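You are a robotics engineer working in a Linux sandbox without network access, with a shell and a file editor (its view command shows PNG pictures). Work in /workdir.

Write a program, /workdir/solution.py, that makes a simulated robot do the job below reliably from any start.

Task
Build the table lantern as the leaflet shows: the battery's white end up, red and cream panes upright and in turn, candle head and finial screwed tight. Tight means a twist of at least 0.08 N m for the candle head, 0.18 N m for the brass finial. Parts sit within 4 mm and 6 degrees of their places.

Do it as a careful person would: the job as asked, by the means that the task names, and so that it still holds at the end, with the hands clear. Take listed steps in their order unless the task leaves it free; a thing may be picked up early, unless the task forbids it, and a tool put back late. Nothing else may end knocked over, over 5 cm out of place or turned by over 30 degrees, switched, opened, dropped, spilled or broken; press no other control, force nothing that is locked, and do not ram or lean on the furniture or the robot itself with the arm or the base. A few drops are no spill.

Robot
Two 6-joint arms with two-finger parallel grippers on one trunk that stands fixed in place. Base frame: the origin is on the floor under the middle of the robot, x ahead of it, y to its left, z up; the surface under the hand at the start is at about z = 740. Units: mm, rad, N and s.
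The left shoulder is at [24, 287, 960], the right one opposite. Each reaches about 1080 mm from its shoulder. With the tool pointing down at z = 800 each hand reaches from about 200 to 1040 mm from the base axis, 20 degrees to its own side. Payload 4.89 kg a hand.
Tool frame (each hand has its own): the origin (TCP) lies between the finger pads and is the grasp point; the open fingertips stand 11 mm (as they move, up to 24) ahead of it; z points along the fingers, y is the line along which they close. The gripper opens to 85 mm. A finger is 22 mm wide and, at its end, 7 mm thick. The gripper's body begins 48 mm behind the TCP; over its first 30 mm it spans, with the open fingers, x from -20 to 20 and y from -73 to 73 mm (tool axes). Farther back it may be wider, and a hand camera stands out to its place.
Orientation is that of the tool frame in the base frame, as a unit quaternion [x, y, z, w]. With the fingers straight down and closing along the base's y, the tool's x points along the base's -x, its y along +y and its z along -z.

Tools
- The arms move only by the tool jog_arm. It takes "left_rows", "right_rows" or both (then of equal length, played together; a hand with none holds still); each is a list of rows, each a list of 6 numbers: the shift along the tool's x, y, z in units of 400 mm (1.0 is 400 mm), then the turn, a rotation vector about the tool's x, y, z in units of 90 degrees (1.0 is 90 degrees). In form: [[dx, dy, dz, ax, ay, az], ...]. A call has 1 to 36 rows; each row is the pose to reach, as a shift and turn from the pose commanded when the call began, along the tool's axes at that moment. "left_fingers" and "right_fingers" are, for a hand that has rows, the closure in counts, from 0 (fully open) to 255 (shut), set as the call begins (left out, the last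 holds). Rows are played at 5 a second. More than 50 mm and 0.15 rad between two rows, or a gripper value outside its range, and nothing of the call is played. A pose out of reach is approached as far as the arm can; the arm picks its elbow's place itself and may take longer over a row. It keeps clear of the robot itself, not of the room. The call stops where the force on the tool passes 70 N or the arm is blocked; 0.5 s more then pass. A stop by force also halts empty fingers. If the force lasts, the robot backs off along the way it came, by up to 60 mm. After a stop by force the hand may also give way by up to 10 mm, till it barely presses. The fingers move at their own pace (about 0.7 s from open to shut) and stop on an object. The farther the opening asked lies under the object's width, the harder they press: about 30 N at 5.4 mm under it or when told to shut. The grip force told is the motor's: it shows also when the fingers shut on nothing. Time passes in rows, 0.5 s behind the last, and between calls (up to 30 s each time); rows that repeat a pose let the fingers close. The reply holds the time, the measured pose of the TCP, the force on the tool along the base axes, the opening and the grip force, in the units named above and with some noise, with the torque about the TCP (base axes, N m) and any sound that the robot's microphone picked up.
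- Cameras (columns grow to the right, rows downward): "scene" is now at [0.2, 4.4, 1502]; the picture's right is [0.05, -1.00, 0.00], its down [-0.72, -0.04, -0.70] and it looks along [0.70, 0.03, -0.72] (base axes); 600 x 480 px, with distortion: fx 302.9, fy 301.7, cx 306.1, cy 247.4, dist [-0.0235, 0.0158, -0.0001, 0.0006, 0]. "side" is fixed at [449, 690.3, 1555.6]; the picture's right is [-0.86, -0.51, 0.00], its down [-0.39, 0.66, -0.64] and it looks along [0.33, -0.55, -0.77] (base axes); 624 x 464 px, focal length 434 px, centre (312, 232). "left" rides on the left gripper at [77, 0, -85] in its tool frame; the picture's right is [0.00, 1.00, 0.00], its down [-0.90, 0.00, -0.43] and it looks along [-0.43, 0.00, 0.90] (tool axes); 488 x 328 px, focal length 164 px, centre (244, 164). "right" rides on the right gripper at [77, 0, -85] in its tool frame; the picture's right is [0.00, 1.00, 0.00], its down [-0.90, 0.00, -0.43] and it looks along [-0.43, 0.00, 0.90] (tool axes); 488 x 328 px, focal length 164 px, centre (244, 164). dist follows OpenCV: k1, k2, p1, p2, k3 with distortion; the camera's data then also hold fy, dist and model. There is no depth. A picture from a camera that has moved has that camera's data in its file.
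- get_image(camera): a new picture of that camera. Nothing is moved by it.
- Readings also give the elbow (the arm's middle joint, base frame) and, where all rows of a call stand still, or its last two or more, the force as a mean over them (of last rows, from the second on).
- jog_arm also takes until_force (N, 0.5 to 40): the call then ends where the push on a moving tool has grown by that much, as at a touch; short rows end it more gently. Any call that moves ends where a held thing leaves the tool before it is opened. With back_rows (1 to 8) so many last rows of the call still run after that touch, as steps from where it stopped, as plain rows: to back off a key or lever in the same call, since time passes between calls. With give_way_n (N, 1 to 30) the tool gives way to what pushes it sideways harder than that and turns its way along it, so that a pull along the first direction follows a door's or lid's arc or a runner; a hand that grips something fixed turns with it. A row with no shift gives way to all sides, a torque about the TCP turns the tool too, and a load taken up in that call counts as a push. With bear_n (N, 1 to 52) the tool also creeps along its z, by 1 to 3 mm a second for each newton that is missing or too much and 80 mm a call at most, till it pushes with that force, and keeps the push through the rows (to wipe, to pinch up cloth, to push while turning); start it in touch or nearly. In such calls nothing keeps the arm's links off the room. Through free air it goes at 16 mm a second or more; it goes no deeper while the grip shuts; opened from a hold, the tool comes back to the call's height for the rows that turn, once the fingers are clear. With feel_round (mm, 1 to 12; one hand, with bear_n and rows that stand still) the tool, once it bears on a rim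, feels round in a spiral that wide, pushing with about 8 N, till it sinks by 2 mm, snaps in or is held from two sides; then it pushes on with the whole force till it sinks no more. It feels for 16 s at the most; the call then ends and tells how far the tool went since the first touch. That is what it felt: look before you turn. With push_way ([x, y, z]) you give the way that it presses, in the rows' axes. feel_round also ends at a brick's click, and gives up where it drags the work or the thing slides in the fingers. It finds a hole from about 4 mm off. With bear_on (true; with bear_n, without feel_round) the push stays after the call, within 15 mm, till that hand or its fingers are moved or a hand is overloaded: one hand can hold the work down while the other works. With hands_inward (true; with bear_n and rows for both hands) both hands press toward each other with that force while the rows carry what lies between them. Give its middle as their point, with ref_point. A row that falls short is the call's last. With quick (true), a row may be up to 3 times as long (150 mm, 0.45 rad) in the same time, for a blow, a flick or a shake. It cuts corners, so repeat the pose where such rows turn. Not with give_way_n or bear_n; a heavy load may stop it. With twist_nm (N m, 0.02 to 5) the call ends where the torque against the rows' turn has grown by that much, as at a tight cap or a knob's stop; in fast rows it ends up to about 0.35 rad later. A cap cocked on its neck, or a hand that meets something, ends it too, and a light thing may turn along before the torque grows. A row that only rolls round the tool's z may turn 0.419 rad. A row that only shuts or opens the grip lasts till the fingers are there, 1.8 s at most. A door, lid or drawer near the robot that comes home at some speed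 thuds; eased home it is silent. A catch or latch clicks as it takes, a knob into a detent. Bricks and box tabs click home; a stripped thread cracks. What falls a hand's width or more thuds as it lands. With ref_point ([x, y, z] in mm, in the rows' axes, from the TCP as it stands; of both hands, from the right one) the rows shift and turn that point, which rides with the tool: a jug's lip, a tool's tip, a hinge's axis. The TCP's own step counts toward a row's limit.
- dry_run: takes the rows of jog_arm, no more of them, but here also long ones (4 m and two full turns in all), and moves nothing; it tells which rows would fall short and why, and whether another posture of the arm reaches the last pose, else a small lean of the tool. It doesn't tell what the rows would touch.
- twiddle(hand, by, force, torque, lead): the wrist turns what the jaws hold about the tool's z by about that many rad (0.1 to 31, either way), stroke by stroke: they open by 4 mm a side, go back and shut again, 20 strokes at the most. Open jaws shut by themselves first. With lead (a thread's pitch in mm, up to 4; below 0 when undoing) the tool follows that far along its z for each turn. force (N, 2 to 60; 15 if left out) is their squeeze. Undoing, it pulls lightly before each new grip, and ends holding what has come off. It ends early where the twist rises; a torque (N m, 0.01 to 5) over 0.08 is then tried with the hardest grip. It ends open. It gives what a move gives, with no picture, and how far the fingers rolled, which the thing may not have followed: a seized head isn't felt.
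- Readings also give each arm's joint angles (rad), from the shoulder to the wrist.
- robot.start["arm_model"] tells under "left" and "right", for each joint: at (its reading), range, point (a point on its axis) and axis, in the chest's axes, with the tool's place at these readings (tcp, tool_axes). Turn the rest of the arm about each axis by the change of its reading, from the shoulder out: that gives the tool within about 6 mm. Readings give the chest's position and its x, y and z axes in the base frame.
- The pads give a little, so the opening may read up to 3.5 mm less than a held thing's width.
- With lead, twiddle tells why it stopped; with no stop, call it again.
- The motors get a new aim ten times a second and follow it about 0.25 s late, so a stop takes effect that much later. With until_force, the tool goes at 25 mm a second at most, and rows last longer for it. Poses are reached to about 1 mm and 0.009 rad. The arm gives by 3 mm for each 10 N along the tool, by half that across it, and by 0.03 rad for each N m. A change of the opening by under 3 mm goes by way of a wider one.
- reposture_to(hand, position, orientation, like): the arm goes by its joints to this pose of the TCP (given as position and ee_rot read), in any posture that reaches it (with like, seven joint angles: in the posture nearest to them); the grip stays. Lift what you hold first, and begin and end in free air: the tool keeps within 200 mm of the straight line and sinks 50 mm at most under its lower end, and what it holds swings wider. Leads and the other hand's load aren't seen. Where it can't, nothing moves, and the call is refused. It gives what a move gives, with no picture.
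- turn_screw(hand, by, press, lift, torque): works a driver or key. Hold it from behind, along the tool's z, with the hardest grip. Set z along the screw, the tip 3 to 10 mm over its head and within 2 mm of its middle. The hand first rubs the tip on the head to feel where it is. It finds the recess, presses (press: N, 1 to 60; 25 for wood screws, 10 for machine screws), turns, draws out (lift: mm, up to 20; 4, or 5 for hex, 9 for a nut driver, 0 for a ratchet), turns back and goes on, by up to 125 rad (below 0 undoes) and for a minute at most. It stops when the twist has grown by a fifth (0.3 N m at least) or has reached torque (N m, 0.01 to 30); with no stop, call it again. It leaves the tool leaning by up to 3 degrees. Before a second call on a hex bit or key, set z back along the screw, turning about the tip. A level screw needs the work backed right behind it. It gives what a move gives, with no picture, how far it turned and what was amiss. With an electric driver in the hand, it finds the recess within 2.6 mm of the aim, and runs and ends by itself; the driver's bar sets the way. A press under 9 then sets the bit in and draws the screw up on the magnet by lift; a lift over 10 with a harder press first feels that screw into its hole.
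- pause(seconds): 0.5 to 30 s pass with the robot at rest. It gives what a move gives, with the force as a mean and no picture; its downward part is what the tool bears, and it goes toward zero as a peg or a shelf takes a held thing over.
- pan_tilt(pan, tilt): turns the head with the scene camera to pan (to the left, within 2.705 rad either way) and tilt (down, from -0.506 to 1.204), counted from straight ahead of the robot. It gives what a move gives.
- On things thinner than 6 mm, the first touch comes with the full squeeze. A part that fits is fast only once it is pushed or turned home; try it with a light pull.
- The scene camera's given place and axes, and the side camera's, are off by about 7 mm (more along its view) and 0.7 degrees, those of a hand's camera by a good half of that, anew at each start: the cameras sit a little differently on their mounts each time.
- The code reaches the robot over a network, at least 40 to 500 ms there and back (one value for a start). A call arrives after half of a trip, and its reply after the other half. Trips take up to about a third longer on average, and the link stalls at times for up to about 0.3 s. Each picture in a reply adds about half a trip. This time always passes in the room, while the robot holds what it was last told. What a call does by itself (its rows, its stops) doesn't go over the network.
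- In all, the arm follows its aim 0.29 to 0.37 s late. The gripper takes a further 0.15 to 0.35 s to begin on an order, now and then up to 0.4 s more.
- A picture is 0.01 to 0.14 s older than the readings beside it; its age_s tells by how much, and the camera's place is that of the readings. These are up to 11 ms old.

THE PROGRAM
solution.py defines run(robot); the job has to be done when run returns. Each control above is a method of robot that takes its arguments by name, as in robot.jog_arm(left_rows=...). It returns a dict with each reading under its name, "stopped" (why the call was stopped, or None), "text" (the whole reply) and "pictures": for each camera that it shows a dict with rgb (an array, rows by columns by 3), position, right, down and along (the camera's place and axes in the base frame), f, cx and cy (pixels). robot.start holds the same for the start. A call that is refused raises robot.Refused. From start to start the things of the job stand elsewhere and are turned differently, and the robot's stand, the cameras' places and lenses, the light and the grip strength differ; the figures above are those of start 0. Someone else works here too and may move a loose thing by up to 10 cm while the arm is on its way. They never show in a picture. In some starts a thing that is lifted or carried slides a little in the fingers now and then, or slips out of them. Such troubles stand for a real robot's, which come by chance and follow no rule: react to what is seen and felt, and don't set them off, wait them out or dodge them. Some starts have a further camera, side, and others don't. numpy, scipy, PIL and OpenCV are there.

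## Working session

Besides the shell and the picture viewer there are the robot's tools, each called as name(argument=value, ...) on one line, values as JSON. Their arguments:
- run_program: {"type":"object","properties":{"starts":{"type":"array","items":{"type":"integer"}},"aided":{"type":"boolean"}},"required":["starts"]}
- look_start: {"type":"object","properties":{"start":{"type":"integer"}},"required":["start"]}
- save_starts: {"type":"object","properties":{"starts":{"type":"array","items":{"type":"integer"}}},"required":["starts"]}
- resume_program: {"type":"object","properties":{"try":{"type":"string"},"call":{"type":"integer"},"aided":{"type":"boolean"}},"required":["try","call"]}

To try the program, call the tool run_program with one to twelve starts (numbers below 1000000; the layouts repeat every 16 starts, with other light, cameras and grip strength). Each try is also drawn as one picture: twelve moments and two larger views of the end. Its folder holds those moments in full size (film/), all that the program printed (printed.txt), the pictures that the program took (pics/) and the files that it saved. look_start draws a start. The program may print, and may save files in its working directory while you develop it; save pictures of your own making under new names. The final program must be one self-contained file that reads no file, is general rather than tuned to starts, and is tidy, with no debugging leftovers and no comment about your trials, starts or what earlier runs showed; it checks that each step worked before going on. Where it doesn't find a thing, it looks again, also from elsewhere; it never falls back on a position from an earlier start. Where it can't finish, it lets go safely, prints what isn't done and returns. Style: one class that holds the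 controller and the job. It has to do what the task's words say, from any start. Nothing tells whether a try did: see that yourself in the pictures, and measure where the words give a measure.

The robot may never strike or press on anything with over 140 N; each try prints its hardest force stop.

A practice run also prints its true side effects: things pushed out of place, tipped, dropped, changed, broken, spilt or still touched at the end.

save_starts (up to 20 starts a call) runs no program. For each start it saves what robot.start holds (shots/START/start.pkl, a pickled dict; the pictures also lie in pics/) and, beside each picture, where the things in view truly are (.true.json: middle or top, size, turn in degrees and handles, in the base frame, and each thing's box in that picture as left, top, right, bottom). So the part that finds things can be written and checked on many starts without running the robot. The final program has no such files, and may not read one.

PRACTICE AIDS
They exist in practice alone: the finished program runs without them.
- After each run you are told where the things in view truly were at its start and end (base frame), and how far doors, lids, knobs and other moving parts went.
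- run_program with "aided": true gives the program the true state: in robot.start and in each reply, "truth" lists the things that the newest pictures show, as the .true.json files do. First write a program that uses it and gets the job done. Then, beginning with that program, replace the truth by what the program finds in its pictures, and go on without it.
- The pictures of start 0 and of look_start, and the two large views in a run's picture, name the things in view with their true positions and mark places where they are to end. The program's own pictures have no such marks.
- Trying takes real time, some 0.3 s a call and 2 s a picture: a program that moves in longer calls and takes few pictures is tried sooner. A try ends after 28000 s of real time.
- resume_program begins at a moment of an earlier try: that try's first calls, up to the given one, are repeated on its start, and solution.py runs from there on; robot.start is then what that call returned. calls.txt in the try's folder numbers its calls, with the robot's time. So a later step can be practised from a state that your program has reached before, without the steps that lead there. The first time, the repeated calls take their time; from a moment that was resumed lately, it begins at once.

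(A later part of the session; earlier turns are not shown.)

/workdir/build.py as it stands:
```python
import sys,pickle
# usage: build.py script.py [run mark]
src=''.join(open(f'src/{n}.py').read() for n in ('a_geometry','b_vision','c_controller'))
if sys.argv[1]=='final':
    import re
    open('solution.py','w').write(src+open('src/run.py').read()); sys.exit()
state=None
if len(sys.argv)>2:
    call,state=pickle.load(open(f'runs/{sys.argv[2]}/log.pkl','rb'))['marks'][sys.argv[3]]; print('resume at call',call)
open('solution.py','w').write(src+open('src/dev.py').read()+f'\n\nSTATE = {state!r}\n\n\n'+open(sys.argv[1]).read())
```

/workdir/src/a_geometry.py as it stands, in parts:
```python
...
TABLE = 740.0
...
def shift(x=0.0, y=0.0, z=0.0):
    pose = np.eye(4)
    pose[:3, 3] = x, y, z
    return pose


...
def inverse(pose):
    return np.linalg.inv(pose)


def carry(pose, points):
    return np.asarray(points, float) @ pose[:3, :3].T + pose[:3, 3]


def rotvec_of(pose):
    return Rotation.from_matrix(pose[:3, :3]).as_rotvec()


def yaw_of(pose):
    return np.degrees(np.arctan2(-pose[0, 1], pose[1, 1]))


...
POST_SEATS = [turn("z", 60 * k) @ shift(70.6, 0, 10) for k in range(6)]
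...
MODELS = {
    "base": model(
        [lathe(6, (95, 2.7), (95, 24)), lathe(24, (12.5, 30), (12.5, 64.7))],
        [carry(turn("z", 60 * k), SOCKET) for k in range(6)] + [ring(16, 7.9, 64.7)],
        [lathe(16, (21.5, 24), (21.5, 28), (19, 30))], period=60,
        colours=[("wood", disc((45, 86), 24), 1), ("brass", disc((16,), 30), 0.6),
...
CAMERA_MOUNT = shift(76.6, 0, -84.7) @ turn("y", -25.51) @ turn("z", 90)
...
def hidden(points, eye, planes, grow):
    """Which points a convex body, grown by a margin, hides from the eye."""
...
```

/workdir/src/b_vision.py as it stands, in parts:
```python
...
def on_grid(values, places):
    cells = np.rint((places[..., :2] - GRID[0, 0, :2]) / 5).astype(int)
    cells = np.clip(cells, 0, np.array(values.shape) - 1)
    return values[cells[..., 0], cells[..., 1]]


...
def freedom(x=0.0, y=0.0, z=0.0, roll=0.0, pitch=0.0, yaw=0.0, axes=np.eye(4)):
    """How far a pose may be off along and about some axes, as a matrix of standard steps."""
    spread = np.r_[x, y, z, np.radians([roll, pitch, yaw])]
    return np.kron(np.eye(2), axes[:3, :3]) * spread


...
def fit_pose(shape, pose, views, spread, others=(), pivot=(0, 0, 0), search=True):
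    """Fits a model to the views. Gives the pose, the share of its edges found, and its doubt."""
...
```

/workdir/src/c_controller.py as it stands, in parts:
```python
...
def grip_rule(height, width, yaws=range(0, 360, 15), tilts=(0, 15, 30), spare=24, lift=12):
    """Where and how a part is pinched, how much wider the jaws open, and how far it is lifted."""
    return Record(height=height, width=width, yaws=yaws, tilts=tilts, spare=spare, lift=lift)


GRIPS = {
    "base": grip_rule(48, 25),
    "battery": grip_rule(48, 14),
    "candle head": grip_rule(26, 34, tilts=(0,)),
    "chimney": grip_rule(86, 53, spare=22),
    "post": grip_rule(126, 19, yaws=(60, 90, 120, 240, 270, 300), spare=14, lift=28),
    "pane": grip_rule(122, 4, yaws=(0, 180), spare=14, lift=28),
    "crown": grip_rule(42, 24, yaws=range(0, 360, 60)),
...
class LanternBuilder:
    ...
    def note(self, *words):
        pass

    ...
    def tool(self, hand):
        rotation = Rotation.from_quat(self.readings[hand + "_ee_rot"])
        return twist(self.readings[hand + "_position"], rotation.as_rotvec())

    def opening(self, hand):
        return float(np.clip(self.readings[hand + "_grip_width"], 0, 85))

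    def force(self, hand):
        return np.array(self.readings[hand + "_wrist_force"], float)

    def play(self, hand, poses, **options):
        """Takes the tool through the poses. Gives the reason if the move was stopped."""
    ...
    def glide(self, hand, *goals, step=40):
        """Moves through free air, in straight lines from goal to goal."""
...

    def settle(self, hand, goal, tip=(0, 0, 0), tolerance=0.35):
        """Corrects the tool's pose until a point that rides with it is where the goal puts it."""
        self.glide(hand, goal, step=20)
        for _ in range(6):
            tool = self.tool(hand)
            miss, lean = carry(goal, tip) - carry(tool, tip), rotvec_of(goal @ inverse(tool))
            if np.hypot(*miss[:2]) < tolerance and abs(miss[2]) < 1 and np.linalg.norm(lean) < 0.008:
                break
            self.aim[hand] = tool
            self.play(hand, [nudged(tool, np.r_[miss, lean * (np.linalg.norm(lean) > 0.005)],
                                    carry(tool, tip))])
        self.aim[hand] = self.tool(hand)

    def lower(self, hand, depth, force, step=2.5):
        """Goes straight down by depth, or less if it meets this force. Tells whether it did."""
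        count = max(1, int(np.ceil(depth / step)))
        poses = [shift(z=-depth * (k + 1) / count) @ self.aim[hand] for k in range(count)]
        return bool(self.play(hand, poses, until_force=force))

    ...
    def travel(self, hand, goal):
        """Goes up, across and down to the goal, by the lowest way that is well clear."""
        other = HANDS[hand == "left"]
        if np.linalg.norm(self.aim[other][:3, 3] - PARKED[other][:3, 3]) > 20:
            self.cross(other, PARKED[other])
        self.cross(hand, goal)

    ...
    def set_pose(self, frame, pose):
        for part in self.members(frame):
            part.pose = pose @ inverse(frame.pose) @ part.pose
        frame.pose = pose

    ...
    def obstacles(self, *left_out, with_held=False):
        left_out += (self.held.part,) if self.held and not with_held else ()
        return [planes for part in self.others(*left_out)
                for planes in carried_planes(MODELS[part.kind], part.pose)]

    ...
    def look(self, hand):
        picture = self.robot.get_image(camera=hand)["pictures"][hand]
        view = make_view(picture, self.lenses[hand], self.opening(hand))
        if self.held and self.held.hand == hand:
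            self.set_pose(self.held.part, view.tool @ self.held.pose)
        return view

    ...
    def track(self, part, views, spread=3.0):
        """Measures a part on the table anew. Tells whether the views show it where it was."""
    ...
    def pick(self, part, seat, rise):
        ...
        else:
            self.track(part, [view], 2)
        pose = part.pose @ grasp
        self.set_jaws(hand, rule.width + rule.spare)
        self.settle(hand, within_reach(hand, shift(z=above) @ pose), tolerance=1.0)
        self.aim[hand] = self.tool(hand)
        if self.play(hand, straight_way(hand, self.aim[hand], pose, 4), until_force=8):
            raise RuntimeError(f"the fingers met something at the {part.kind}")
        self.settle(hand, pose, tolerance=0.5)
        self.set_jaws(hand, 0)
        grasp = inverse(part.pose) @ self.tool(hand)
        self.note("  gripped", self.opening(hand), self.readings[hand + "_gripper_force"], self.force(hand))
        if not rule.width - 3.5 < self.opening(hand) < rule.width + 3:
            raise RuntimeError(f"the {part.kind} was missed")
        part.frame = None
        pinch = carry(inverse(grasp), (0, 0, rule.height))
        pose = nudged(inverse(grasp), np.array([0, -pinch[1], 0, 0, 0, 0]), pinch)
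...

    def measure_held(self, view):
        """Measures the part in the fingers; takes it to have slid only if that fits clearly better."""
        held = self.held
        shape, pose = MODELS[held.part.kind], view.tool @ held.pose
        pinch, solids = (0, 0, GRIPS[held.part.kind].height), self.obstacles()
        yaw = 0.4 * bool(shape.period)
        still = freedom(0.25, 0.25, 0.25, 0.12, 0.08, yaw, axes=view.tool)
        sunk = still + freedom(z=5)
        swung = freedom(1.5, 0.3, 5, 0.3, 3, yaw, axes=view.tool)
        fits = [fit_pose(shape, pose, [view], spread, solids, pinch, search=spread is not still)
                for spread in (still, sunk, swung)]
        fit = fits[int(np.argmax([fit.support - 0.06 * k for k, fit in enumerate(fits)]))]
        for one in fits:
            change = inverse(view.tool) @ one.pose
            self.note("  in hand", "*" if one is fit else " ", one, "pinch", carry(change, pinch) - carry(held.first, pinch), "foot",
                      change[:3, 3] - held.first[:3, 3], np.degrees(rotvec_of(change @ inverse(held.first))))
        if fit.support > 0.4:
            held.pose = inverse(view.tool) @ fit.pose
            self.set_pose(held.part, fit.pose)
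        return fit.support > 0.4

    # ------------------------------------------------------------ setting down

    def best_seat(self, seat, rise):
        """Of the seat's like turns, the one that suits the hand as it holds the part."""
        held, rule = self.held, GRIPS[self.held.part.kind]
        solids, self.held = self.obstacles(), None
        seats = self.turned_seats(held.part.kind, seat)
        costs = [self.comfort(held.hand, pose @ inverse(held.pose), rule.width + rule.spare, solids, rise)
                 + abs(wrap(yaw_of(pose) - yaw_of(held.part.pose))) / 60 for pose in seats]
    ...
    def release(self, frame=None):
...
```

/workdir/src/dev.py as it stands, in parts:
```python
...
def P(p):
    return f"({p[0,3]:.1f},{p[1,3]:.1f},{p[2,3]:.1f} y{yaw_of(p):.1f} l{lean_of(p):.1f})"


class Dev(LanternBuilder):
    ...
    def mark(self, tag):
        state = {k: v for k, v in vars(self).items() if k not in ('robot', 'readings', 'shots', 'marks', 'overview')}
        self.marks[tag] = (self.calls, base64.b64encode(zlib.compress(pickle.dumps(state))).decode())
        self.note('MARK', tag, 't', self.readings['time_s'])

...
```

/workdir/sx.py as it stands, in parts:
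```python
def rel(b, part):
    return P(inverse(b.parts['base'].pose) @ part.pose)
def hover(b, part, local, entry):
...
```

```bash
cd /workdir; cat sx.py; echo -----; cat s1.py; echo -----; cat s3.py; echo -----; cat s4.py; echo ----; cat sv.py; echo ----; cat dv.py; ls runs
```

```text
def rel(b, part):
    return P(inverse(b.parts['base'].pose) @ part.pose)
def hover(b, part, local, entry):
    base = b.parts['base']; rise = entry - local[2, 3]
    b.pick(part, base.pose @ local, rise + 12)
    hand = b.held.hand
    local = inverse(base.pose) @ b.best_seat(base.pose @ local, rise + 12)
    goal = lambda up: shift(z=rise + up) @ base.pose @ local @ inverse(b.held.pose)
    b.travel(hand, goal(12))
    v = b.look(hand); b.track(base, [v], 2); b.measure_held(v)
    b.settle(hand, goal(3), b.held.pose[:3, 3])
    v = b.look(hand); b.track(base, [v], 1); b.measure_held(v)
    b.settle(hand, goal(2), b.held.pose[:3, 3])
    b.note('hover', part.kind, P(inverse(local) @ inverse(base.pose) @ part.pose), b.force(hand))
    return hand, local
def down(b, hand, part, local, depth, force):
    t = b.lower(hand, depth, force, step=2)
    b.note('down', part.kind, t, rel(b, part), P(inverse(local) @ inverse(b.parts['base'].pose) @ part.pose), b.force(hand), b.readings[hand + '_moment'], b.opening(hand))
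-----
def script(b):
    b.prepare(); b.mark('found')
    b.make_site(); b.mark('site')
    b.calibrate_camera('right'); b.calibrate_camera('left')
    b.set_jaws('left', 85); b.mark('cal')
-----
def rel(b, part):
    return P(inverse(b.parts['base'].pose) @ part.pose)
def hover(b, part, local, entry):
    base = b.parts['base']; rise = entry - local[2, 3]
    b.pick(part, base.pose @ local, rise + 12)
    hand = b.held.hand
    local = inverse(base.pose) @ b.best_seat(base.pose @ local, rise + 12)
    goal = lambda up: shift(z=rise + up) @ base.pose @ local @ inverse(b.held.pose)
    b.travel(hand, goal(12))
    v = b.look(hand); b.track(base, [v], 2); b.measure_held(v)
    b.settle(hand, goal(3), b.held.pose[:3, 3])
    v = b.look(hand); b.track(base, [v], 1); b.measure_held(v)
    b.settle(hand, goal(2), b.held.pose[:3, 3])
    b.note('hover', part.kind, P(inverse(local) @ inverse(base.pose) @ part.pose), b.force(hand))
    return hand, local
def down(b, hand, part, local, depth, force):
    t = b.lower(hand, depth, force, step=2)
    b.note('down', part.kind, t, rel(b, part), P(inverse(local) @ inverse(b.parts['base'].pose) @ part.pose), b.force(hand), b.readings[hand + '_moment'], b.opening(hand))
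def script(b):
    base = b.parts['base']; hand = 'left'; part = b.parts['candle head']
    b.call('twiddle', hand=hand, by=25, force=15, torque=0.12, lead=1.5)
    b.aim[hand] = b.tool(hand)
    b.note('tw', rel(b, part), b.force(hand), b.opening(hand))
    b.release(base); b.track(base, [b.look(hand)], 4)
    part.pose = base.pose @ shift(z=54.3)
    b.parts['battery'].pose = base.pose @ shift(z=32.5)
    b.mark('candle')
    part = b.parts['chimney']
    hand, local = hover(b, part, shift(z=24), 120)
    down(b, hand, part, local, 88, 5)
    v = b.look(hand); b.track(base, [v], 1); b.measure_held(v)
    b.settle(hand, shift(z=9) @ base.pose @ local @ inverse(b.held.pose), b.held.pose[:3, 3])
    down(b, hand, part, local, 20, 6)
    b.release(base); b.track(base, [b.look(hand)], 2)
    b.mark('chimney')
    for k, n in enumerate((0, 1, 2, 3, 4, 5)):
        part = b.parts[f'post {n}']
        hand, local = hover(b, part, POST_SEATS[k], 24)
        b.mark(f'post {k} hover')
        down(b, hand, part, local, 30, 8)
        b.look(hand)
        if (inverse(base.pose) @ part.pose)[2, 3] > 20: return
        b.release(base); b.track(base, [b.look(hand)], 2)
        b.mark(f'post {k}')
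-----
def rel(b, part):
    return P(inverse(b.parts['base'].pose) @ part.pose)
def hover(b, part, local, entry):
    base = b.parts['base']; rise = entry - local[2, 3]
    b.pick(part, base.pose @ local, rise + 12)
    hand = b.held.hand
    local = inverse(base.pose) @ b.best_seat(base.pose @ local, rise + 12)
    goal = lambda up: shift(z=rise + up) @ base.pose @ local @ inverse(b.held.pose)
    b.travel(hand, goal(12))
    v = b.look(hand); b.track(base, [v], 2); b.measure_held(v)
    b.settle(hand, goal(3), b.held.pose[:3, 3])
    v = b.look(hand); b.track(base, [v], 1); b.measure_held(v)
    b.settle(hand, goal(2), b.held.pose[:3, 3])
    b.note('hover', part.kind, P(inverse(local) @ inverse(base.pose) @ part.pose), b.force(hand))
    return hand, local
def down(b, hand, part, local, depth, force):
    t = b.lower(hand, depth, force, step=2)
    b.note('down', part.kind, t, rel(b, part), P(inverse(local) @ inverse(b.parts['base'].pose) @ part.pose), b.force(hand), b.readings[hand + '_moment'], b.opening(hand))
def script(b):
    base = b.parts['base']
    b.parts['chimney'].pose = base.pose @ shift(z=26)
    part = b.parts['post 0']
    hand, local = hover(b, part, POST_SEATS[0], 24)
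    b.mark('post hover')
    err = lambda: (inverse(local) @ inverse(base.pose) @ part.pose)[:3, 3]
    goal = lambda x, y, z: base.pose @ local @ shift(x, y, z) @ inverse(b.held.pose)
    for x, y in [(0, 0), (1, 0), (-1, 0), (0, 1), (0, -1), (2, 0), (-2, 0), (0, 2), (0, -2), (1, 1), (-1, -1), (1, -1), (-1, 1), (0, 0)]:
        b.settle(hand, goal(x, y, 16), b.held.pose[:3, 3])
        e0 = err()
        t = b.lower(hand, e0[2] - 9, 3, step=1.5)
        print('PECK', (x, y), e0, t, err(), b.force(hand), b.readings[hand + '_moment'])
        b.glide(hand, shift(z=17 - err()[2]) @ b.aim[hand], step=5)
    v = b.look(hand); b.track(base, [v], 1); b.measure_held(v)
    for x, y in [(2.5, 0), (0, 2.5), (-2, -2)]:
        b.settle(hand, goal(x, y, 16), b.held.pose[:3, 3])
        b.lower(hand, 6, 3, step=1.5); e0 = err()
        b.play(hand, [b.aim[hand]] * 2, bear_n=10, feel_round=4)
        print('FEEL', (x, y), e0, err(), b.force(hand), b.readings[hand + '_moment'], b.readings['text'][-400:].replace('\n', ' | '))
        b.aim[hand] = b.tool(hand)
        v = b.look(hand); b.track(base, [v], 1); b.measure_held(v)
        b.glide(hand, shift(z=18 - err()[2]) @ b.aim[hand], step=5)
----
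# sv.py run calls... : montage of logged pictures with model overlay
from dv import *
S=shots(sys.argv[1]); ims=[]; args=sys.argv[2:]
names=[a for a in args if not a.lstrip('-').replace('.','').isdigit()]; calls=[int(a) for a in args if a.isdigit()]
for c in calls:
    v=getview(S,c)
    items=[(k,p) for n,(k,p,f) in v.parts.items() if n in names or k in names]
    if v.held and 'held' in names: items.append((v.parts[v.held[0]][0],v.tool@v.held[2]))
    im=draw(v,items,3,crop='crop' in names,gain=1.6 if 'gain' in names else 1)
    if 'mid' in names: im=im[3*40:3*300,3*114:3*374].copy(); cv2.putText(im,str(c),(3,24),0,.9,(0,255,255),2)
    ims.append(fitto(im,700 if len(calls)<=2 else 500 if len(calls)<=6 else 380))
cv2.imwrite('v/a.png',mont(ims,2 if len(calls)<=2 else 3 if len(calls)<=6 else 4))
----
import pickle,time,sys
exec(open('/workdir/src/a_geometry.py').read()); exec(open('/workdir/src/b_vision.py').read())
from mont import mont
import truth
np.set_printoptions(suppress=True,linewidth=200,precision=2)
def load(run,lenses=None):
    L=lenses or {h:Record(error=np.zeros(7),white=None) for h in HANDS}
    out=[]
    for s in pickle.load(open(f'/workdir/runs/{run}/shots.pkl','rb')):
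        if s['cam'] in L:
            v=make_view(s,L[s['cam']],s[s['cam']+'_grip_width']); v.tag=s['tag']; v.raw=s['rgb']; out.append(v)
    return out,L
def draw(v,items,sc=2,others=(),crop=True,gain=1):
    im=cv2.resize((np.asarray(v.raw)[:,:,::-1]*float(gain)).clip(0,255).astype(np.uint8),None,fx=sc,fy=sc,interpolation=cv2.INTER_CUBIC); al=[]
    for kind,pose in items:
        e=visible_edges(MODELS[kind] if isinstance(kind,str) else kind,pose,v,others)
        if not len(e.points): continue
        off,sh=edge_offsets(e,1.5); al.append(e.pixels)
        for p,o,s in zip((e.pixels+.5)*sc-.5,off,sh):
            cv2.circle(im,(int(p[0]*16),int(p[1]*16)),14,(0,255,0) if abs(o)<.9 and s>.25 else (255,0,255),-1,cv2.LINE_AA,4)
    if crop and al:
        al=np.concatenate(al); lo=np.maximum(al.min(0)-12,0)*sc; hi=(al.max(0)+12)*sc
        im=im[int(lo[1]):int(hi[1]),int(lo[0]):int(hi[0])].copy()
    cv2.putText(im,v.tag,(3,14),0,.45,(0,255,255),1)
    return im
def P(p): return f"({p[0,3]:.1f},{p[1,3]:.1f},{p[2,3]:.1f} y{yaw_of(p):.1f} l{lean_of(p):.1f})"
exec(open('/workdir/src/c_controller.py').read())
import glob,os
def shots(run):
    run=glob.glob(f'/workdir/runs/{run}*')[0]
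    S=pickle.load(open(run+'/log.pkl','rb'))['shots']; out={}
    files=sorted([f for f in glob.glob(run+'/pics/*.png') if f.endswith(('left.png','right.png'))],key=lambda f:int(os.path.basename(f).split('_')[0]))[-len(S):]
    for s,f in zip(S,files):
        out[s['call']]=(s,f)
    return out
def getview(S,call,error=None):
    s,f=S[call]; rgb=cv2.imread(f)[:,:,::-1]; t=s['told']
    v=make_view(dict(rgb=rgb,right=t[:3,0],down=t[:3,1],along=t[:3,2],position=t[:3,3],f=s['f'],cx=s['centre'][0]+.5,cy=s['centre'][1]+.5),Record(error=s['error'] if error is None else error,white=s['white']),s['opening'])
    v.raw=rgb; v.tag=str(call); v.parts=s['parts']; v.held=s['held']; v.hand=s['hand']
    return v
def solids(v,*but): return [pl for n,(k,p,f) in v.parts.items() if n not in but and f not in but for pl in carried_planes(MODELS[k],p)]
def fitto(im,n): 
    k=n/max(im.shape[:2]); return cv2.resize(im,None,fx=k,fy=k,interpolation=cv2.INTER_AREA if k<1 else cv2.INTER_CUBIC)
def shapefit(build,p0,sig,pose,views,others=None):
    p=np.array(p0,float); n=len(p)
    for it,reach in enumerate((4,3,2.5,2,1.5,1.5,1.5)):
        sh=build(p); N=np.diag(np.r_[1/np.array(sig,float)**2,.01,.01,10]); g=np.r_[(np.array(p0)-p)/np.array(sig,float)**2,0,0,0]
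        res=[]
        for v in views:
            e=visible_edges(sh,pose,v,others(v) if others else [])
            if not len(e.points): continue
            off,s=edge_offsets(e,reach); J=edge_jacobians(e,pose[:3,3])[0]
            loc=carry(inverse(pose),e.points); idx=np.argmin(np.linalg.norm(loc[:,None]-sh.points[None],axis=2),axis=1)
            cols=[]
            for k in range(n):
                q=p.copy(); q[k]+=.002; s2=build(q)
                if len(s2.points)!=len(sh.points): q[k]-=.004; s2=build(q); d=(sh.points-s2.points)[idx]/.002
                else: d=(s2.points-sh.points)[idx]/.002
                cols.append((J[:,:3]*(d@pose[:3,:3].T)).sum(1))
            A=np.c_[np.array(cols).T,J[:,(0,1,5)]]; w=e.weight*s/(1+(off/(.3*reach))**2)/.36
            N+=A.T@(A*w[:,None]); g+=A.T@(off*w); res.append(np.sqrt((w*off**2).sum()/w.sum()))
        st=np.linalg.solve(N,g); p+=st[:n]; pose=nudged(pose,np.array([st[n],st[n+1],0,0,0,st[n+2]]),pose[:3,3])
    print(p,np.sqrt(np.diag(np.linalg.inv(N)))[:n],P(pose),np.array(res))
    return build(p),pose
002_start1
003_start0
004_start0
005_start0
006_start0
007_start16
007_start17
007_start18
007_start19
007_start20
007_start21
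007_start22
007_start23
008_start0
009_start0
010_start0
011_start0
012_start0
013_start0
```

View /workdir/start0/pics/000_scene.png

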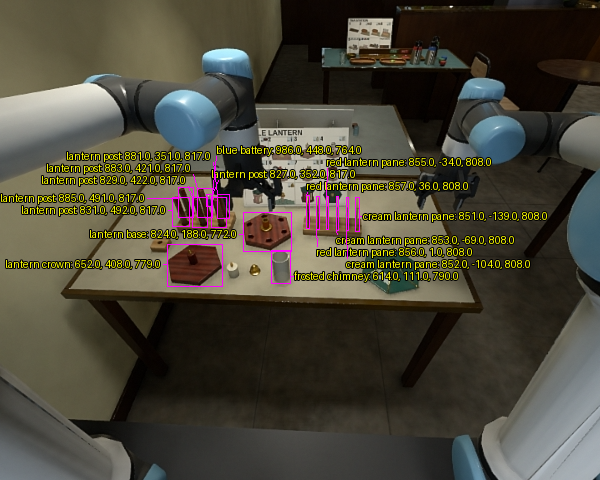

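```bash
cd /workdir; cat >> sx.py <<'EOF'
def insert(b, part, local, entry, mouth=None):
    base = b.parts['base']; mouth = entry if mouth is None else mouth
    hand, local = hover(b, part, local, entry)
    err = lambda: (inverse(local) @ inverse(base.pose) @ part.pose)[:3, 3]
    t = b.lower(hand, err()[2] + 6, 5, step=2.5)
    b.note('down', part.kind, t, rel(b, part), err(), b.force(hand), b.readings[hand + '_moment'], b.opening(hand))
    if err()[2] > 5:
        b.play(hand, [b.aim[hand]] * 2, bear_n=10, feel_round=4)
        b.aim[hand] = b.tool(hand)
        b.note('felt', part.kind, rel(b, part), err(), b.force(hand), b.readings[hand + '_moment'], b.opening(hand))
        if err()[2] > 3:
            t = b.lower(hand, err()[2] + 6, 8, step=2.5)
            b.note('down2', part.kind, t, rel(b, part), err(), b.force(hand), b.readings[hand + '_moment'], b.opening(hand))
    return hand, local, err()[2]
EOF
cat > s5a.py <<'EOF'
def script(b):
    base = b.parts['base']
    b.parts['chimney'].pose = base.pose @ shift(z=26)
    for k, n in enumerate((0, 1, 2, 3, 4, 5)):
        part = b.parts[f'post {n}']
        hand, local, left = insert(b, part, POST_SEATS[k], 24)
        if left > 5: return
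        b.release(base); part.pose = base.pose @ local
        v = b.look(hand); b.track(base, [v], 2)
        fit = fit_pose(MODELS['post'], part.pose, [v], freedom(.3, .3, 3, 1, 1, 3), b.obstacles(part))
        b.note('placed', fit, 'top', carry(inverse(part.pose) @ fit.pose, (0, 0, 142)), yaw_of(inverse(part.pose) @ fit.pose))
        b.mark(f'post {k}')
EOF
cat sx.py s5a.py > s5.py; python3 build.py s5.py 011_start0 chimney
```

```text
resume at call 291
```

resume_program(try="011_start0", call=291)

```text
start 0: the program ran to its end; ended at 928 s after 37 calls; force stops 0; side effects: lantern post is still touched; picture: runs/014_start0/film.png
truly, at the start (base frame, mm): lantern base middle [824.0, 188.0, 772.0], turned 15.0 degrees; lantern post middle [831.0, 492.0, 817.0], turned 179.0 degrees; red lantern pane middle [857.0, 36.0, 808.0], turned -2.0 degrees; lantern post middle [829.0, 422.0, 817.0], turned 179.0 degrees; cream lantern pane middle [853.0, -69.0, 808.0], turned -2.0 degrees; lantern post middle [827.0, 352.0, 817.0], turned 179.0 degrees; red lantern pane middle [856.0, 1.0, 808.0], turned -2.0 degrees; lantern post middle [885.0, 491.0, 817.0], turned 179.0 degrees; cream lantern pane middle [852.0, -104.0, 808.0], turned -2.0 degrees; lantern post middle [883.0, 421.0, 817.0], turned 179.0 degrees; red lantern pane middle [855.0, -34.0, 808.0], turned -2.0 degrees; lantern post middle [881.0, 351.0, 817.0], turned 179.0 degrees; cream lantern pane middle [851.0, -139.0, 808.0], turned -2.0 degrees; blue battery middle [986.0, 448.0, 764.0], turned -65.0 degrees; frosted chimney middle [614.0, 111.0, 790.0], turned 4.0 degrees; lantern crown middle [652.0, 408.0, 779.0], turned -94.0 degrees
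truly, at the end (base frame, mm): lantern base middle [665.0, -20.0, 772.0], turned -32.0 degrees; lantern post middle [831.0, 492.0, 817.0], turned 179.0 degrees; red lantern pane middle [857.0, 36.0, 808.0], turned -2.0 degrees; lantern post middle [829.0, 422.0, 817.0], turned 179.0 degrees; cream lantern pane middle [853.0, -69.0, 808.0], turned -2.0 degrees; lantern post middle [724.0, -56.0, 837.0], turned -32.0 degrees; red lantern pane middle [856.0, 1.0, 808.0], turned -2.0 degrees; lantern post middle [885.0, 491.0, 817.0], turned 179.0 degrees; cream lantern pane middle [852.0, -104.0, 808.0], turned -2.0 degrees; lantern post middle [883.0, 421.0, 817.0], turned 179.0 degrees; red lantern pane middle [855.0, -34.0, 808.0], turned -2.0 degrees; lantern post middle [881.0, 351.0, 817.0], turned 179.0 degrees; cream lantern pane middle [851.0, -139.0, 808.0], turned -2.0 degrees; frosted chimney middle [664.0, -20.0, 816.0], turned 2.0 degrees; lantern crown middle [652.0, 408.0, 779.0], turned -94.0 degrees; lantern roof middle [656.0, -245.0, 763.0], turned -134.0 degrees
[291] plan post ('left', 0, 90, 33)
[294]   track post rack 0.74 (856.4,421.9,740.0 y-1.5 l0.0) s0.77 n267 [-3.27  0.42]
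[296]   in rack (827.7,352.6,746.0 y178.3 l0.1) s0.79 n59 [ 0.12 -0.02  0.  ]
[305]   gripped 18.8 30.0 [-0.8 -0.5 -0.3]
[306]   lifted 18.8 [-0.2 -0.1  0.1]
[307]   in hand * (828.4,353.6,775.8 y178.3 l0.1) s0.66 n67 pinch [-0.12  0.23 -0.03] foot [-0.15  0.23 -0.03] [-0.   -0.01 -0.08]
[307]   in hand   (828.5,353.6,776.0 y178.4 l0.1) s0.66 n67 pinch [-0.09  0.25 -0.21] foot [-0.12  0.24 -0.21] [ 0.   -0.01 -0.1 ]
[307]   in hand   (827.8,364.8,776.0 y178.3 l4.9) s0.61 n70 pinch [0.38 0.08 0.26] foot [11.04 -0.7  -0.24] [ 0.35  4.86 -0.06]
[310]   track base 0.43 (664.5,-18.8,740.0 y-32.4 l0.0) s0.89 n146 [0.33 0.24]
[310]   in hand * (723.2,-57.0,777.0 y-32.0 l0.3) s0.78 n67 pinch [-0.22  0.32 -0.02] foot [-0.32  0.37 -0.02] [-0.02 -0.04 -0.19]
[310]   in hand   (723.2,-57.0,777.0 y-32.0 l0.3) s0.81 n67 pinch [-0.24  0.33 -0.02] foot [-0.34  0.39 -0.02] [-0.03 -0.04 -0.17]
[310]   in hand   (721.0,-61.3,777.1 y-32.0 l2.1) s0.81 n68 pinch [ 0.26  0.24 -0.06] foot [ 4.56 -0.01 -0.15] [ 0.11  1.96 -0.15]
[318]   track base 0.43 (664.3,-19.0,740.0 y-32.3 l0.0) s0.91 n148 [-0.16 -0.22]
[318]   in hand   (724.1,-57.2,766.4 y-31.8 l0.2) s0.70 n67 pinch [-0.14  0.25 -0.  ] foot [-0.2   0.17 -0.  ] [ 0.04 -0.02 -0.29]
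[318]   in hand   (724.2,-57.2,766.4 y-31.8 l0.2) s0.70 n67 pinch [-0.15  0.23  0.04] foot [-0.2   0.11  0.04] [ 0.05 -0.02 -0.28]
[318]   in hand * (723.1,-59.5,766.6 y-31.9 l1.1) s0.82 n67 pinch [ 0.2   0.23 -0.15] foot [ 2.3  -0.2  -0.18] [ 0.19  0.96 -0.25]
[325] hover post (-1.3,0.6,16.3 y-0.1 l0.5) [ 0.5  0.  -0.5]
[326]     < jog_arm stopped in row 3 (left hand): touch
[326] down post True (70.0,-0.2,25.9 y-0.1 l0.5) [-0.57 -0.18 15.85] [-0.4 -0.4  0.4] [0.03, 0.0, 0.01] 18.7
[327] felt post (71.2,-0.8,24.1 y-0.1 l0.4) [ 0.62 -0.82 14.15] [-0.3  0.   6.9] [0.2, -0.03, 0.01] 18.7
[328]     < jog_arm stopped in row 3 (left hand): touch
[328] down2 post True (71.0,-1.0,24.1 y0.6 l0.3) [ 0.36 -1.03 14.14] [ 0.1 -0.7  0.4] [-0.08, -0.04, 0.04] 18.7
```

```bash
cd /workdir; tail -22 runs/014_start0/calls.txt | cut -c1-260; grep -n "PECK\|FEEL" runs/012_start0/printed.txt runs/013_start0/printed.txt | cut -c1-520
```

```text
307 875.4 s get_image
308 882.9 s jog_arm
309 884.8 s jog_arm
310 885.3 s get_image
311 887.6 s jog_arm
312 888.9 s jog_arm
313 890.2 s jog_arm
314 891.6 s jog_arm
315 892.9 s jog_arm
316 894.4 s jog_arm
317 895.8 s jog_arm
318 896.3 s get_image
319 898.6 s jog_arm
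320 899.9 s jog_arm
321 901.2 s jog_arm
322 902.7 s jog_arm
323 904.0 s jog_arm
324 905.6 s jog_arm
325 906.9 s jog_arm
326 908.6 s jog_arm
327 926.3 s jog_arm
328 928.0 s jog_arm
runs/013_start0/printed.txt:19:PECK (0, 0) [ 1.08 -0.76 16.91] False [ 0.23 -0.56  8.71] [-0.3 -0.8 -0.6] [0.02, 0.05, 0.02]
runs/013_start0/printed.txt:20:PECK (1, 0) [ 0.64 -1.08 15.71] False [ 0.63 -0.85  9.72] [-1.1  1.1 -0.5] [0.04, 0.04, -0.02]
runs/013_start0/printed.txt:22:PECK (-1, 0) [-1.29  0.16 15.82] True [-0.65 -0.3  14.11] [ 0.7 -1.6 -0.6] [-0.12, -0.03, 0.02]
runs/013_start0/printed.txt:24:PECK (0, 1) [ 0.21  1.13 16.82] True [-0.5  -0.   12.62] [ 0.6 -0.2 -0.5] [-0.03, -0.01, 0.02]
runs/013_start0/printed.txt:26:PECK (0, -1) [ 0.45 -0.73 16.12] True [ 0.22 -1.18 12.72] [-0.4 -0.4 -0.1] [0.04, 0.04, -0.02]
runs/013_start0/printed.txt:28:PECK (2, 0) [ 2.42 -0.06 15.72] True [ 2.5  -0.3  15.62] [-0.5 -0.1  0. ] [-0.01, 0.03, 0.01]
runs/013_start0/printed.txt:30:PECK (-2, 0) [-2.74  0.56 16.92] True [-2.96  0.54 15.92] [-0.2 -0.2  0.2] [0.0, -0.02, 0.01]
runs/013_start0/printed.txt:32:PECK (0, 2) [ 0.62  1.28 16.72] True [ 0.84  0.4  13.12] [-0.3 -1.1  0.5] [-0.12, 0.06, -0.02]
runs/013_start0/printed.txt:34:PECK (0, -2) [ 0.51 -2.46 15.52] True [ 0.95 -2.57 14.92] [0.2 1.1 1. ] [0.07, 0.0, 0.0]
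runs/013_start0/printed.txt:35:PECK (1, 1) [ 0.74  0.53 16.22] False [ 0.35 -0.23  8.02] [-1.  -0.3  0.7] [-0.02, 0.02, 0.03]
runs/013_start0/printed.txt:36:PECK (-1, -1) [-1.18 -0.86 15.32] False [-0.26 -0.63  9.72] [ 1.2 -1.7  1.3] [-0.17, -0.15, 0.02]
runs/013_start0/printed.txt:38:PECK (1, -1) [ 0.89 -1.27 16.12] True [ 0.58 -0.47 13.12] [ 0.   0.5 -0.2] [0.05, 0.01, 0.02]
runs/013_start0/printed.txt:40:PECK (-1, 1) [-0.96  1.46 16.02] True [-1.05  0.53 14.62] [ 0.3 -0.2 -0.4] [-0.02, 0.01, -0.02]
runs/013_start0/printed.txt:41:PECK (0, 0) [ 0.5   0.6  17.22] False [-0.35  0.31  8.02] [-0.4 -1.7  0.5] [-0.17, 0.01, 0.03]
runs/013_start0/printed.txt:48:FEEL (2.5, 0) [ 2.06 -0.29 15.41] [0.89 0.27 0.02] [-0.2 -0.5  1.3] [0.0, 0.01, 0.02] 7.3, 1366.6] | left joints allow a turn about the tool's z of: [4.363, -1.571] | the left tool went since the first touch: [-0.4, 0.2, -15.3] | chest position: [-0.2, -0.1, 960.0] | chest axes: [[1.0, 0.0, 0.0001], [0.0, 1.0, 0.0], [-0.0001, 0.0, 1.0]] | head pan, tilt: [0.051, 0.801] | stopped in row 2 (left hand): it sank and bears again, or is held from two sides; the commanded pose is now the mea
runs/013_start0/printed.txt:54:FEEL (0, 2.5) [ 0.32  1.2  16.12] [ 0.66 -0.12 -1.78] [0.6 0.2 7.1] [0.06, -0.13, 0.01]  85.3 | right_gripper_force: 0.0 | right_joint angles: [-0.703, -0.283, 0.0, 1.868, 1.58, 1.571, -0.698] | right_elbow: [-25.5, -337.3, 1366.6] | left joints allow a turn about the tool's z of: [4.363, -1.571] | the left tool went since the first touch: [-0.2, -0.3, -1.7] | chest position: [-0.2, -0.1, 960.0] | chest axes: [[1.0, 0.0, 0.0002], [0.0, 1.0, 0.0], [-0.0002, 0.0, 1.0]] | head pan, tilt:
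runs/013_start0/printed.txt:61:FEEL (-2, -2) [-2.72 -2.85 14.9 ] [ 0.57  0.77 -2.48] [ 0.5 -1.1  1.8] [-0.01, 0.03, 0.01] 5.5, -337.3, 1366.6] | left joints allow a turn about the tool's z of: [4.363, -1.571] | the left tool went since the first touch: [3.8, 0.6, -17.1] | chest position: [-0.1, -0.1, 960.0] | chest axes: [[1.0, 0.0, 0.0], [0.0, 1.0, 0.0], [0.0, 0.0, 1.0]] | head pan, tilt: [0.051, 0.801] | stopped in row 2 (left hand): it sank and bears again, or is held from two sides; the commanded pose is now th
```

```bash
cd /workdir; python3 sv.py 014 310 318 mid held gain base; ls runs/014_start0/film
```

```text
00_843s.png
01_843s.png
02_843s.png
03_888s.png
04_888s.png
05_888s.png
06_888s.png
07_888s.png
08_888s.png
09_928s.png
10_928s.png
11_928s.png
```

View /workdir/v/a.png

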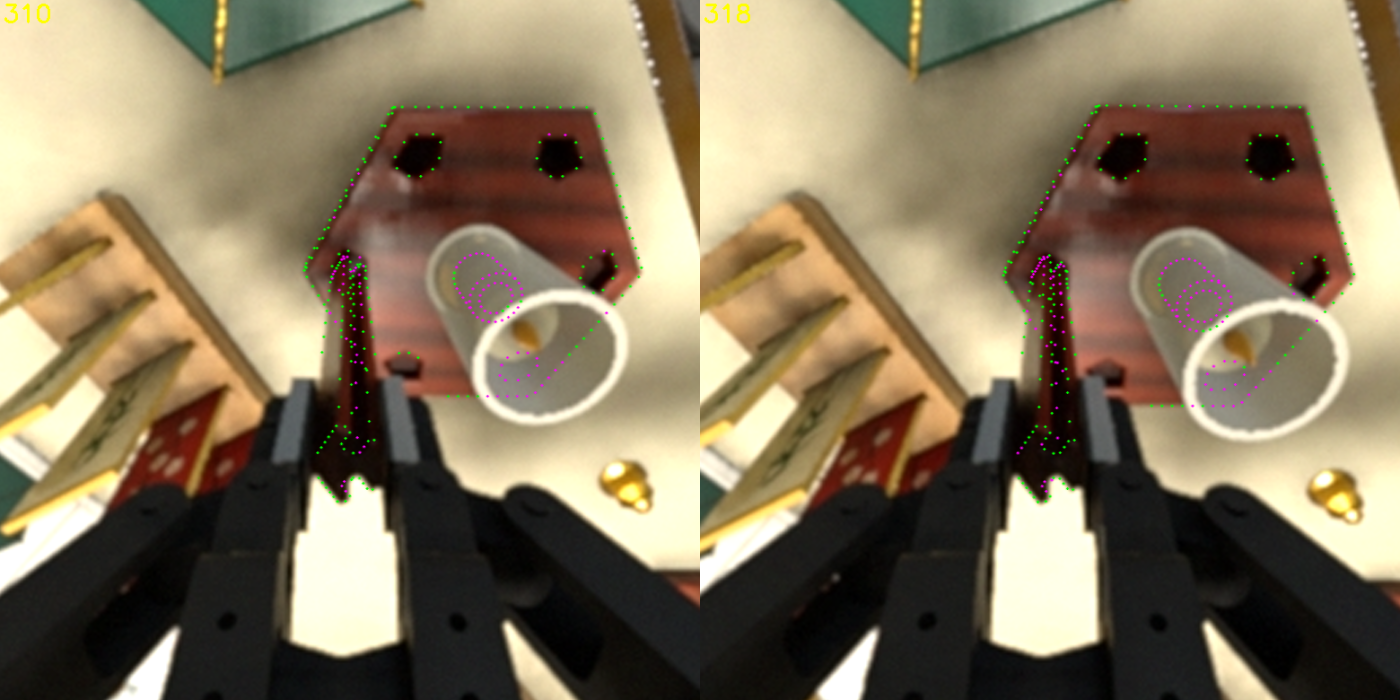

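View /workdir/runs/014_start0/film.png

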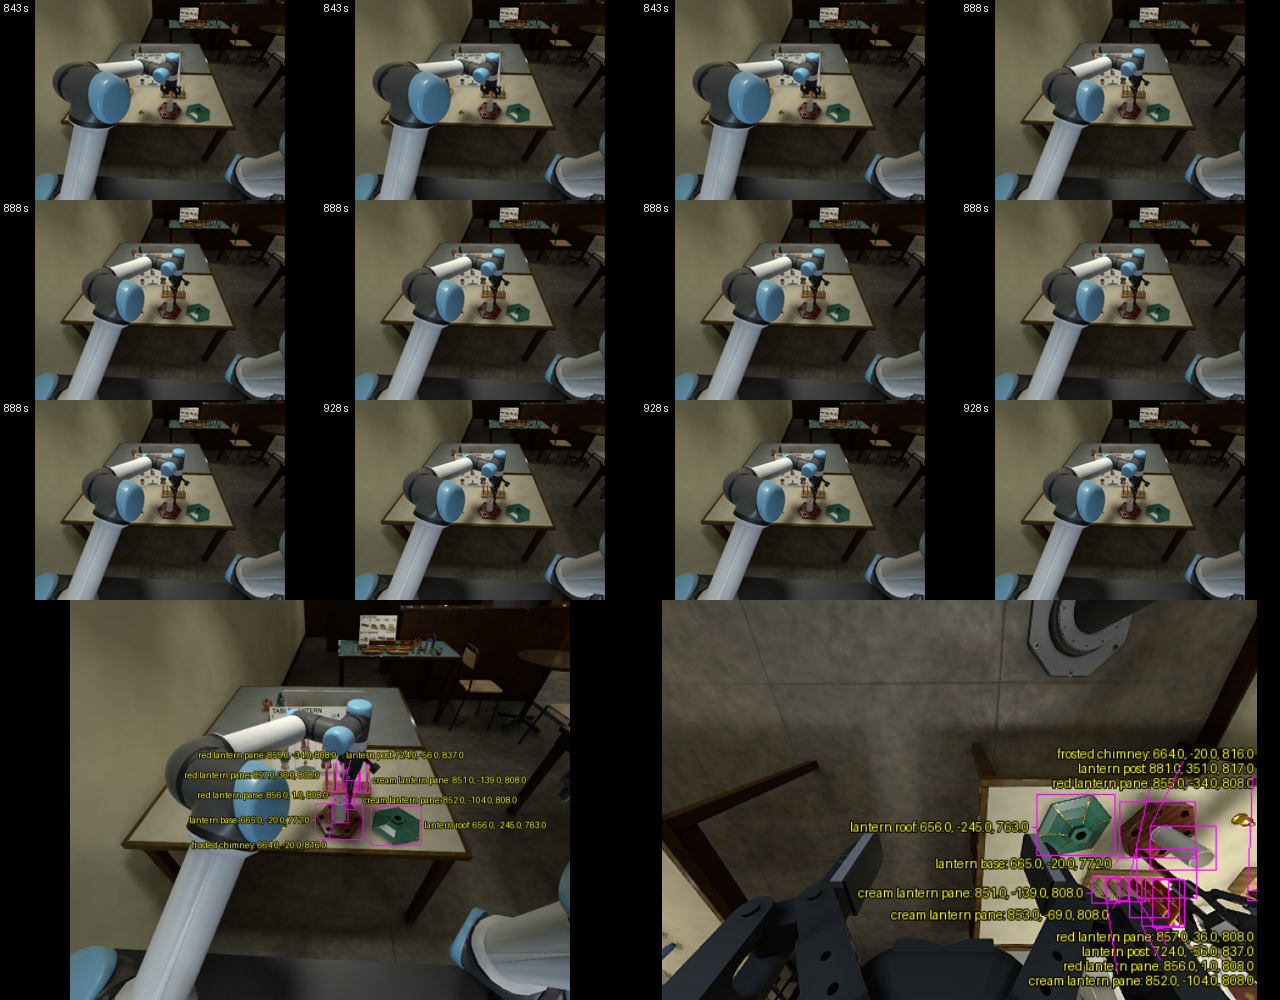

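```bash
cd /workdir; python3 - <<'EOF'
s=open('src/c_controller.py').read()
s=s.replace('''"post": grip_rule(126, 19,''','''"post": grip_rule(115, 19,''').replace('''"pane": grip_rule(122, 4,''','''"pane": grip_rule(104, 4,''')
s=s.replace("def settle(self, hand, goal, tip=(0, 0, 0), tolerance=0.35):","def settle(self, hand, goal, tip=(0, 0, 0), tolerance=0.6):")
s=s.replace("self.settle(hand, pose, tolerance=0.5)","self.settle(hand, pose)")
old=s[s.index("    def measure_held(self, view):"):s.index("    # ------------------------------------------------------------ setting down")]
new='''    def backdrop(self, tool):
        """The share of the held part's lower edges that the camera sees against the bare table."""
        shape = MODELS[self.held.part.kind]
        points = carry(tool @ self.held.pose, shape.skin[shape.skin[:, 2] < 20][::3])
        eye = carry(tool, CAMERA_MOUNT[:3, 3])
        behind = eye + (points - eye) * (eye[2] - TABLE - 1) / np.maximum(eye[2] - points[:, 2:], 1)
        covered = [hidden(behind, eye, planes, 6) for planes in self.obstacles()]
        return np.mean(on_grid(self.bare, behind) & ~np.any(covered, axis=0))

    def measure_held(self, view):
        """Measures the part in the fingers; takes it to have slid only if that fits clearly better."""
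        held = self.held
        shape, pose = MODELS[held.part.kind], view.tool @ held.pose
        pinch, solids = (0, 0, GRIPS[held.part.kind].height), self.obstacles()
        yaw = 0.4 * bool(shape.period)
        still = freedom(0.25, 0.25, 0.25, 0.12, 0.08, yaw, axes=view.tool)
        sunk = still + freedom(z=5)
        swung = freedom(1.5, 0.3, 5, 0.3, 3, yaw, axes=view.tool)
        spreads = (still, sunk, swung) if self.backdrop(view.tool) > 0.8 else (still, sunk)
        fits = [fit_pose(shape, pose, [view], spread, solids, pinch, search=spread is not still)
                for spread in spreads]
        fit = fits[int(np.argmax([fit.support - 0.04 * k for k, fit in enumerate(fits)]))]
        change = inverse(view.tool) @ fit.pose
        self.note("  in hand", [round(one.support, 2) for one in fits], fit, "pinch",
                  carry(change, pinch) - carry(held.first, pinch), "foot",
                  change[:3, 3] - held.first[:3, 3], np.degrees(rotvec_of(change @ inverse(held.first))))
        if fit.support > 0.4:
            held.pose = inverse(view.tool) @ fit.pose
            self.set_pose(held.part, fit.pose)
        return fit.support > 0.4

'''
s=s.replace(old,new)
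open('src/c_controller.py','w').write(s)
EOF
cat > sx.py <<'EOF'
def rel(b, part):
    return P(inverse(b.parts['base'].pose) @ part.pose)
def hover(b, part, local, entry):
    base = b.parts['base']; rise = entry - local[2, 3]
    b.pick(part, base.pose @ local, rise + 12)
    hand = b.held.hand
    local = inverse(base.pose) @ b.best_seat(base.pose @ local, rise + 12)
    goal = lambda up: shift(z=rise + up) @ base.pose @ local @ inverse(b.held.pose)
    b.travel(hand, goal(12))
    v = b.look(hand); b.track(base, [v], 2); b.measure_held(v)
    b.settle(hand, goal(2), b.held.pose[:3, 3])
    b.note('hover', part.kind, P(inverse(local) @ inverse(base.pose) @ part.pose), b.force(hand))
    return hand, local
def insert(b, part, local, entry, force=10, tol=4):
    base = b.parts['base']; rise = entry - local[2, 3]
    hand, local = hover(b, part, local, entry)
    err = lambda: (inverse(local) @ inverse(base.pose) @ part.pose)[:3, 3]
    for x, y in [(0, 0), (0, 0), (0, 1.5), (0, -1.5), (1.5, 0), (-1.5, 0)]:
        b.settle(hand, base.pose @ local @ shift(x, y, rise + 2) @ inverse(b.held.pose), b.held.pose[:3, 3])
        e0 = err()
        t = b.lower(hand, err()[2] + 8, force, step=2.5 if rise < 30 else 4)
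        e1 = err()
        v = b.look(hand); b.track(base, [v], 1); b.measure_held(v)
        b.note('DOWN', part.kind, t, e0, e1, err(), b.force(hand), b.readings[hand + '_moment'], b.opening(hand))
        if err()[2] < tol: break
        b.glide(hand, shift(z=rise + 3 - err()[2]) @ b.aim[hand], step=5)
    return hand, local, err()[2]
EOF
cat sx.py s5a.py | sed 's/POST_SEATS\[k\], 24/POST_SEATS[k], 26/' > s5.py; python3 build.py s5.py 011_start0 chimney
```

```text
resume at call 291
```

resume_program(try="011_start0", call=291)

```text
start 0: the program ran to its end; ended at 844 s after 0 calls; force stops 0; side effects: none; picture: runs/015_start0/film.png
truly, at the start (base frame, mm): lantern base middle [824.0, 188.0, 772.0], turned 15.0 degrees; lantern post middle [831.0, 492.0, 817.0], turned 179.0 degrees; red lantern pane middle [857.0, 36.0, 808.0], turned -2.0 degrees; lantern post middle [829.0, 422.0, 817.0], turned 179.0 degrees; cream lantern pane middle [853.0, -69.0, 808.0], turned -2.0 degrees; lantern post middle [827.0, 352.0, 817.0], turned 179.0 degrees; red lantern pane middle [856.0, 1.0, 808.0], turned -2.0 degrees; lantern post middle [885.0, 491.0, 817.0], turned 179.0 degrees; cream lantern pane middle [852.0, -104.0, 808.0], turned -2.0 degrees; lantern post middle [883.0, 421.0, 817.0], turned 179.0 degrees; red lantern pane middle [855.0, -34.0, 808.0], turned -2.0 degrees; lantern post middle [881.0, 351.0, 817.0], turned 179.0 degrees; cream lantern pane middle [851.0, -139.0, 808.0], turned -2.0 degrees; blue battery middle [986.0, 448.0, 764.0], turned -65.0 degrees; frosted chimney middle [614.0, 111.0, 790.0], turned 4.0 degrees; lantern crown middle [652.0, 408.0, 779.0], turned -94.0 degrees
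truly, at the end (base frame, mm): lantern base middle [665.0, -20.0, 772.0], turned -32.0 degrees; lantern post middle [831.0, 492.0, 817.0], turned 179.0 degrees; red lantern pane middle [857.0, 36.0, 808.0], turned -2.0 degrees; lantern post middle [829.0, 422.0, 817.0], turned 179.0 degrees; cream lantern pane middle [853.0, -69.0, 808.0], turned -2.0 degrees; lantern post middle [827.0, 352.0, 817.0], turned 179.0 degrees; red lantern pane middle [856.0, 1.0, 808.0], turned -2.0 degrees; lantern post middle [885.0, 491.0, 817.0], turned 179.0 degrees; cream lantern pane middle [852.0, -104.0, 808.0], turned -2.0 degrees; lantern post middle [883.0, 421.0, 817.0], turned 179.0 degrees; red lantern pane middle [855.0, -34.0, 808.0], turned -2.0 degrees; lantern post middle [881.0, 351.0, 817.0], turned 179.0 degrees; cream lantern pane middle [851.0, -139.0, 808.0], turned -2.0 degrees; frosted chimney middle [664.0, -20.0, 816.0], turned 2.0 degrees; lantern crown middle [652.0, 408.0, 779.0], turned -94.0 degrees; lantern roof middle [656.0, -245.0, 763.0], turned -134.0 degrees
Traceback (most recent call last):
  File "solution.py", line 1202, in run
    script(b)
    ~~~~~~^^^
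  File "solution.py", line 1243, in script
    hand, local, left = insert(b, part, POST_SEATS[k], 26)
                        ~~~~~~^^^^^^^^^^^^^^^^^^^^^^^^^^^^
  File "solution.py", line 1226, in insert
    hand, local = hover(b, part, local, entry)
                  ~~~~~^^^^^^^^^^^^^^^^^^^^^^^
  File "solution.py", line 1215, in hover
    b.pick(part, base.pose @ local, rise + 12)
    ~~~~~~^^^^^^^^^^^^^^^^^^^^^^^^^^^^^^^^^^^^
  File "solution.py", line 979, in pick
    hand, grasp = self.plan_grasp(part, seat, rise)
                  ~~~~~~~~~~~~~~~^^^^^^^^^^^^^^^^^^
  File "solution.py", line 973, in plan_grasp
    raise RuntimeError(f"no hand can take the {part.kind} to its place")
RuntimeError: no hand can take the post to its place
```

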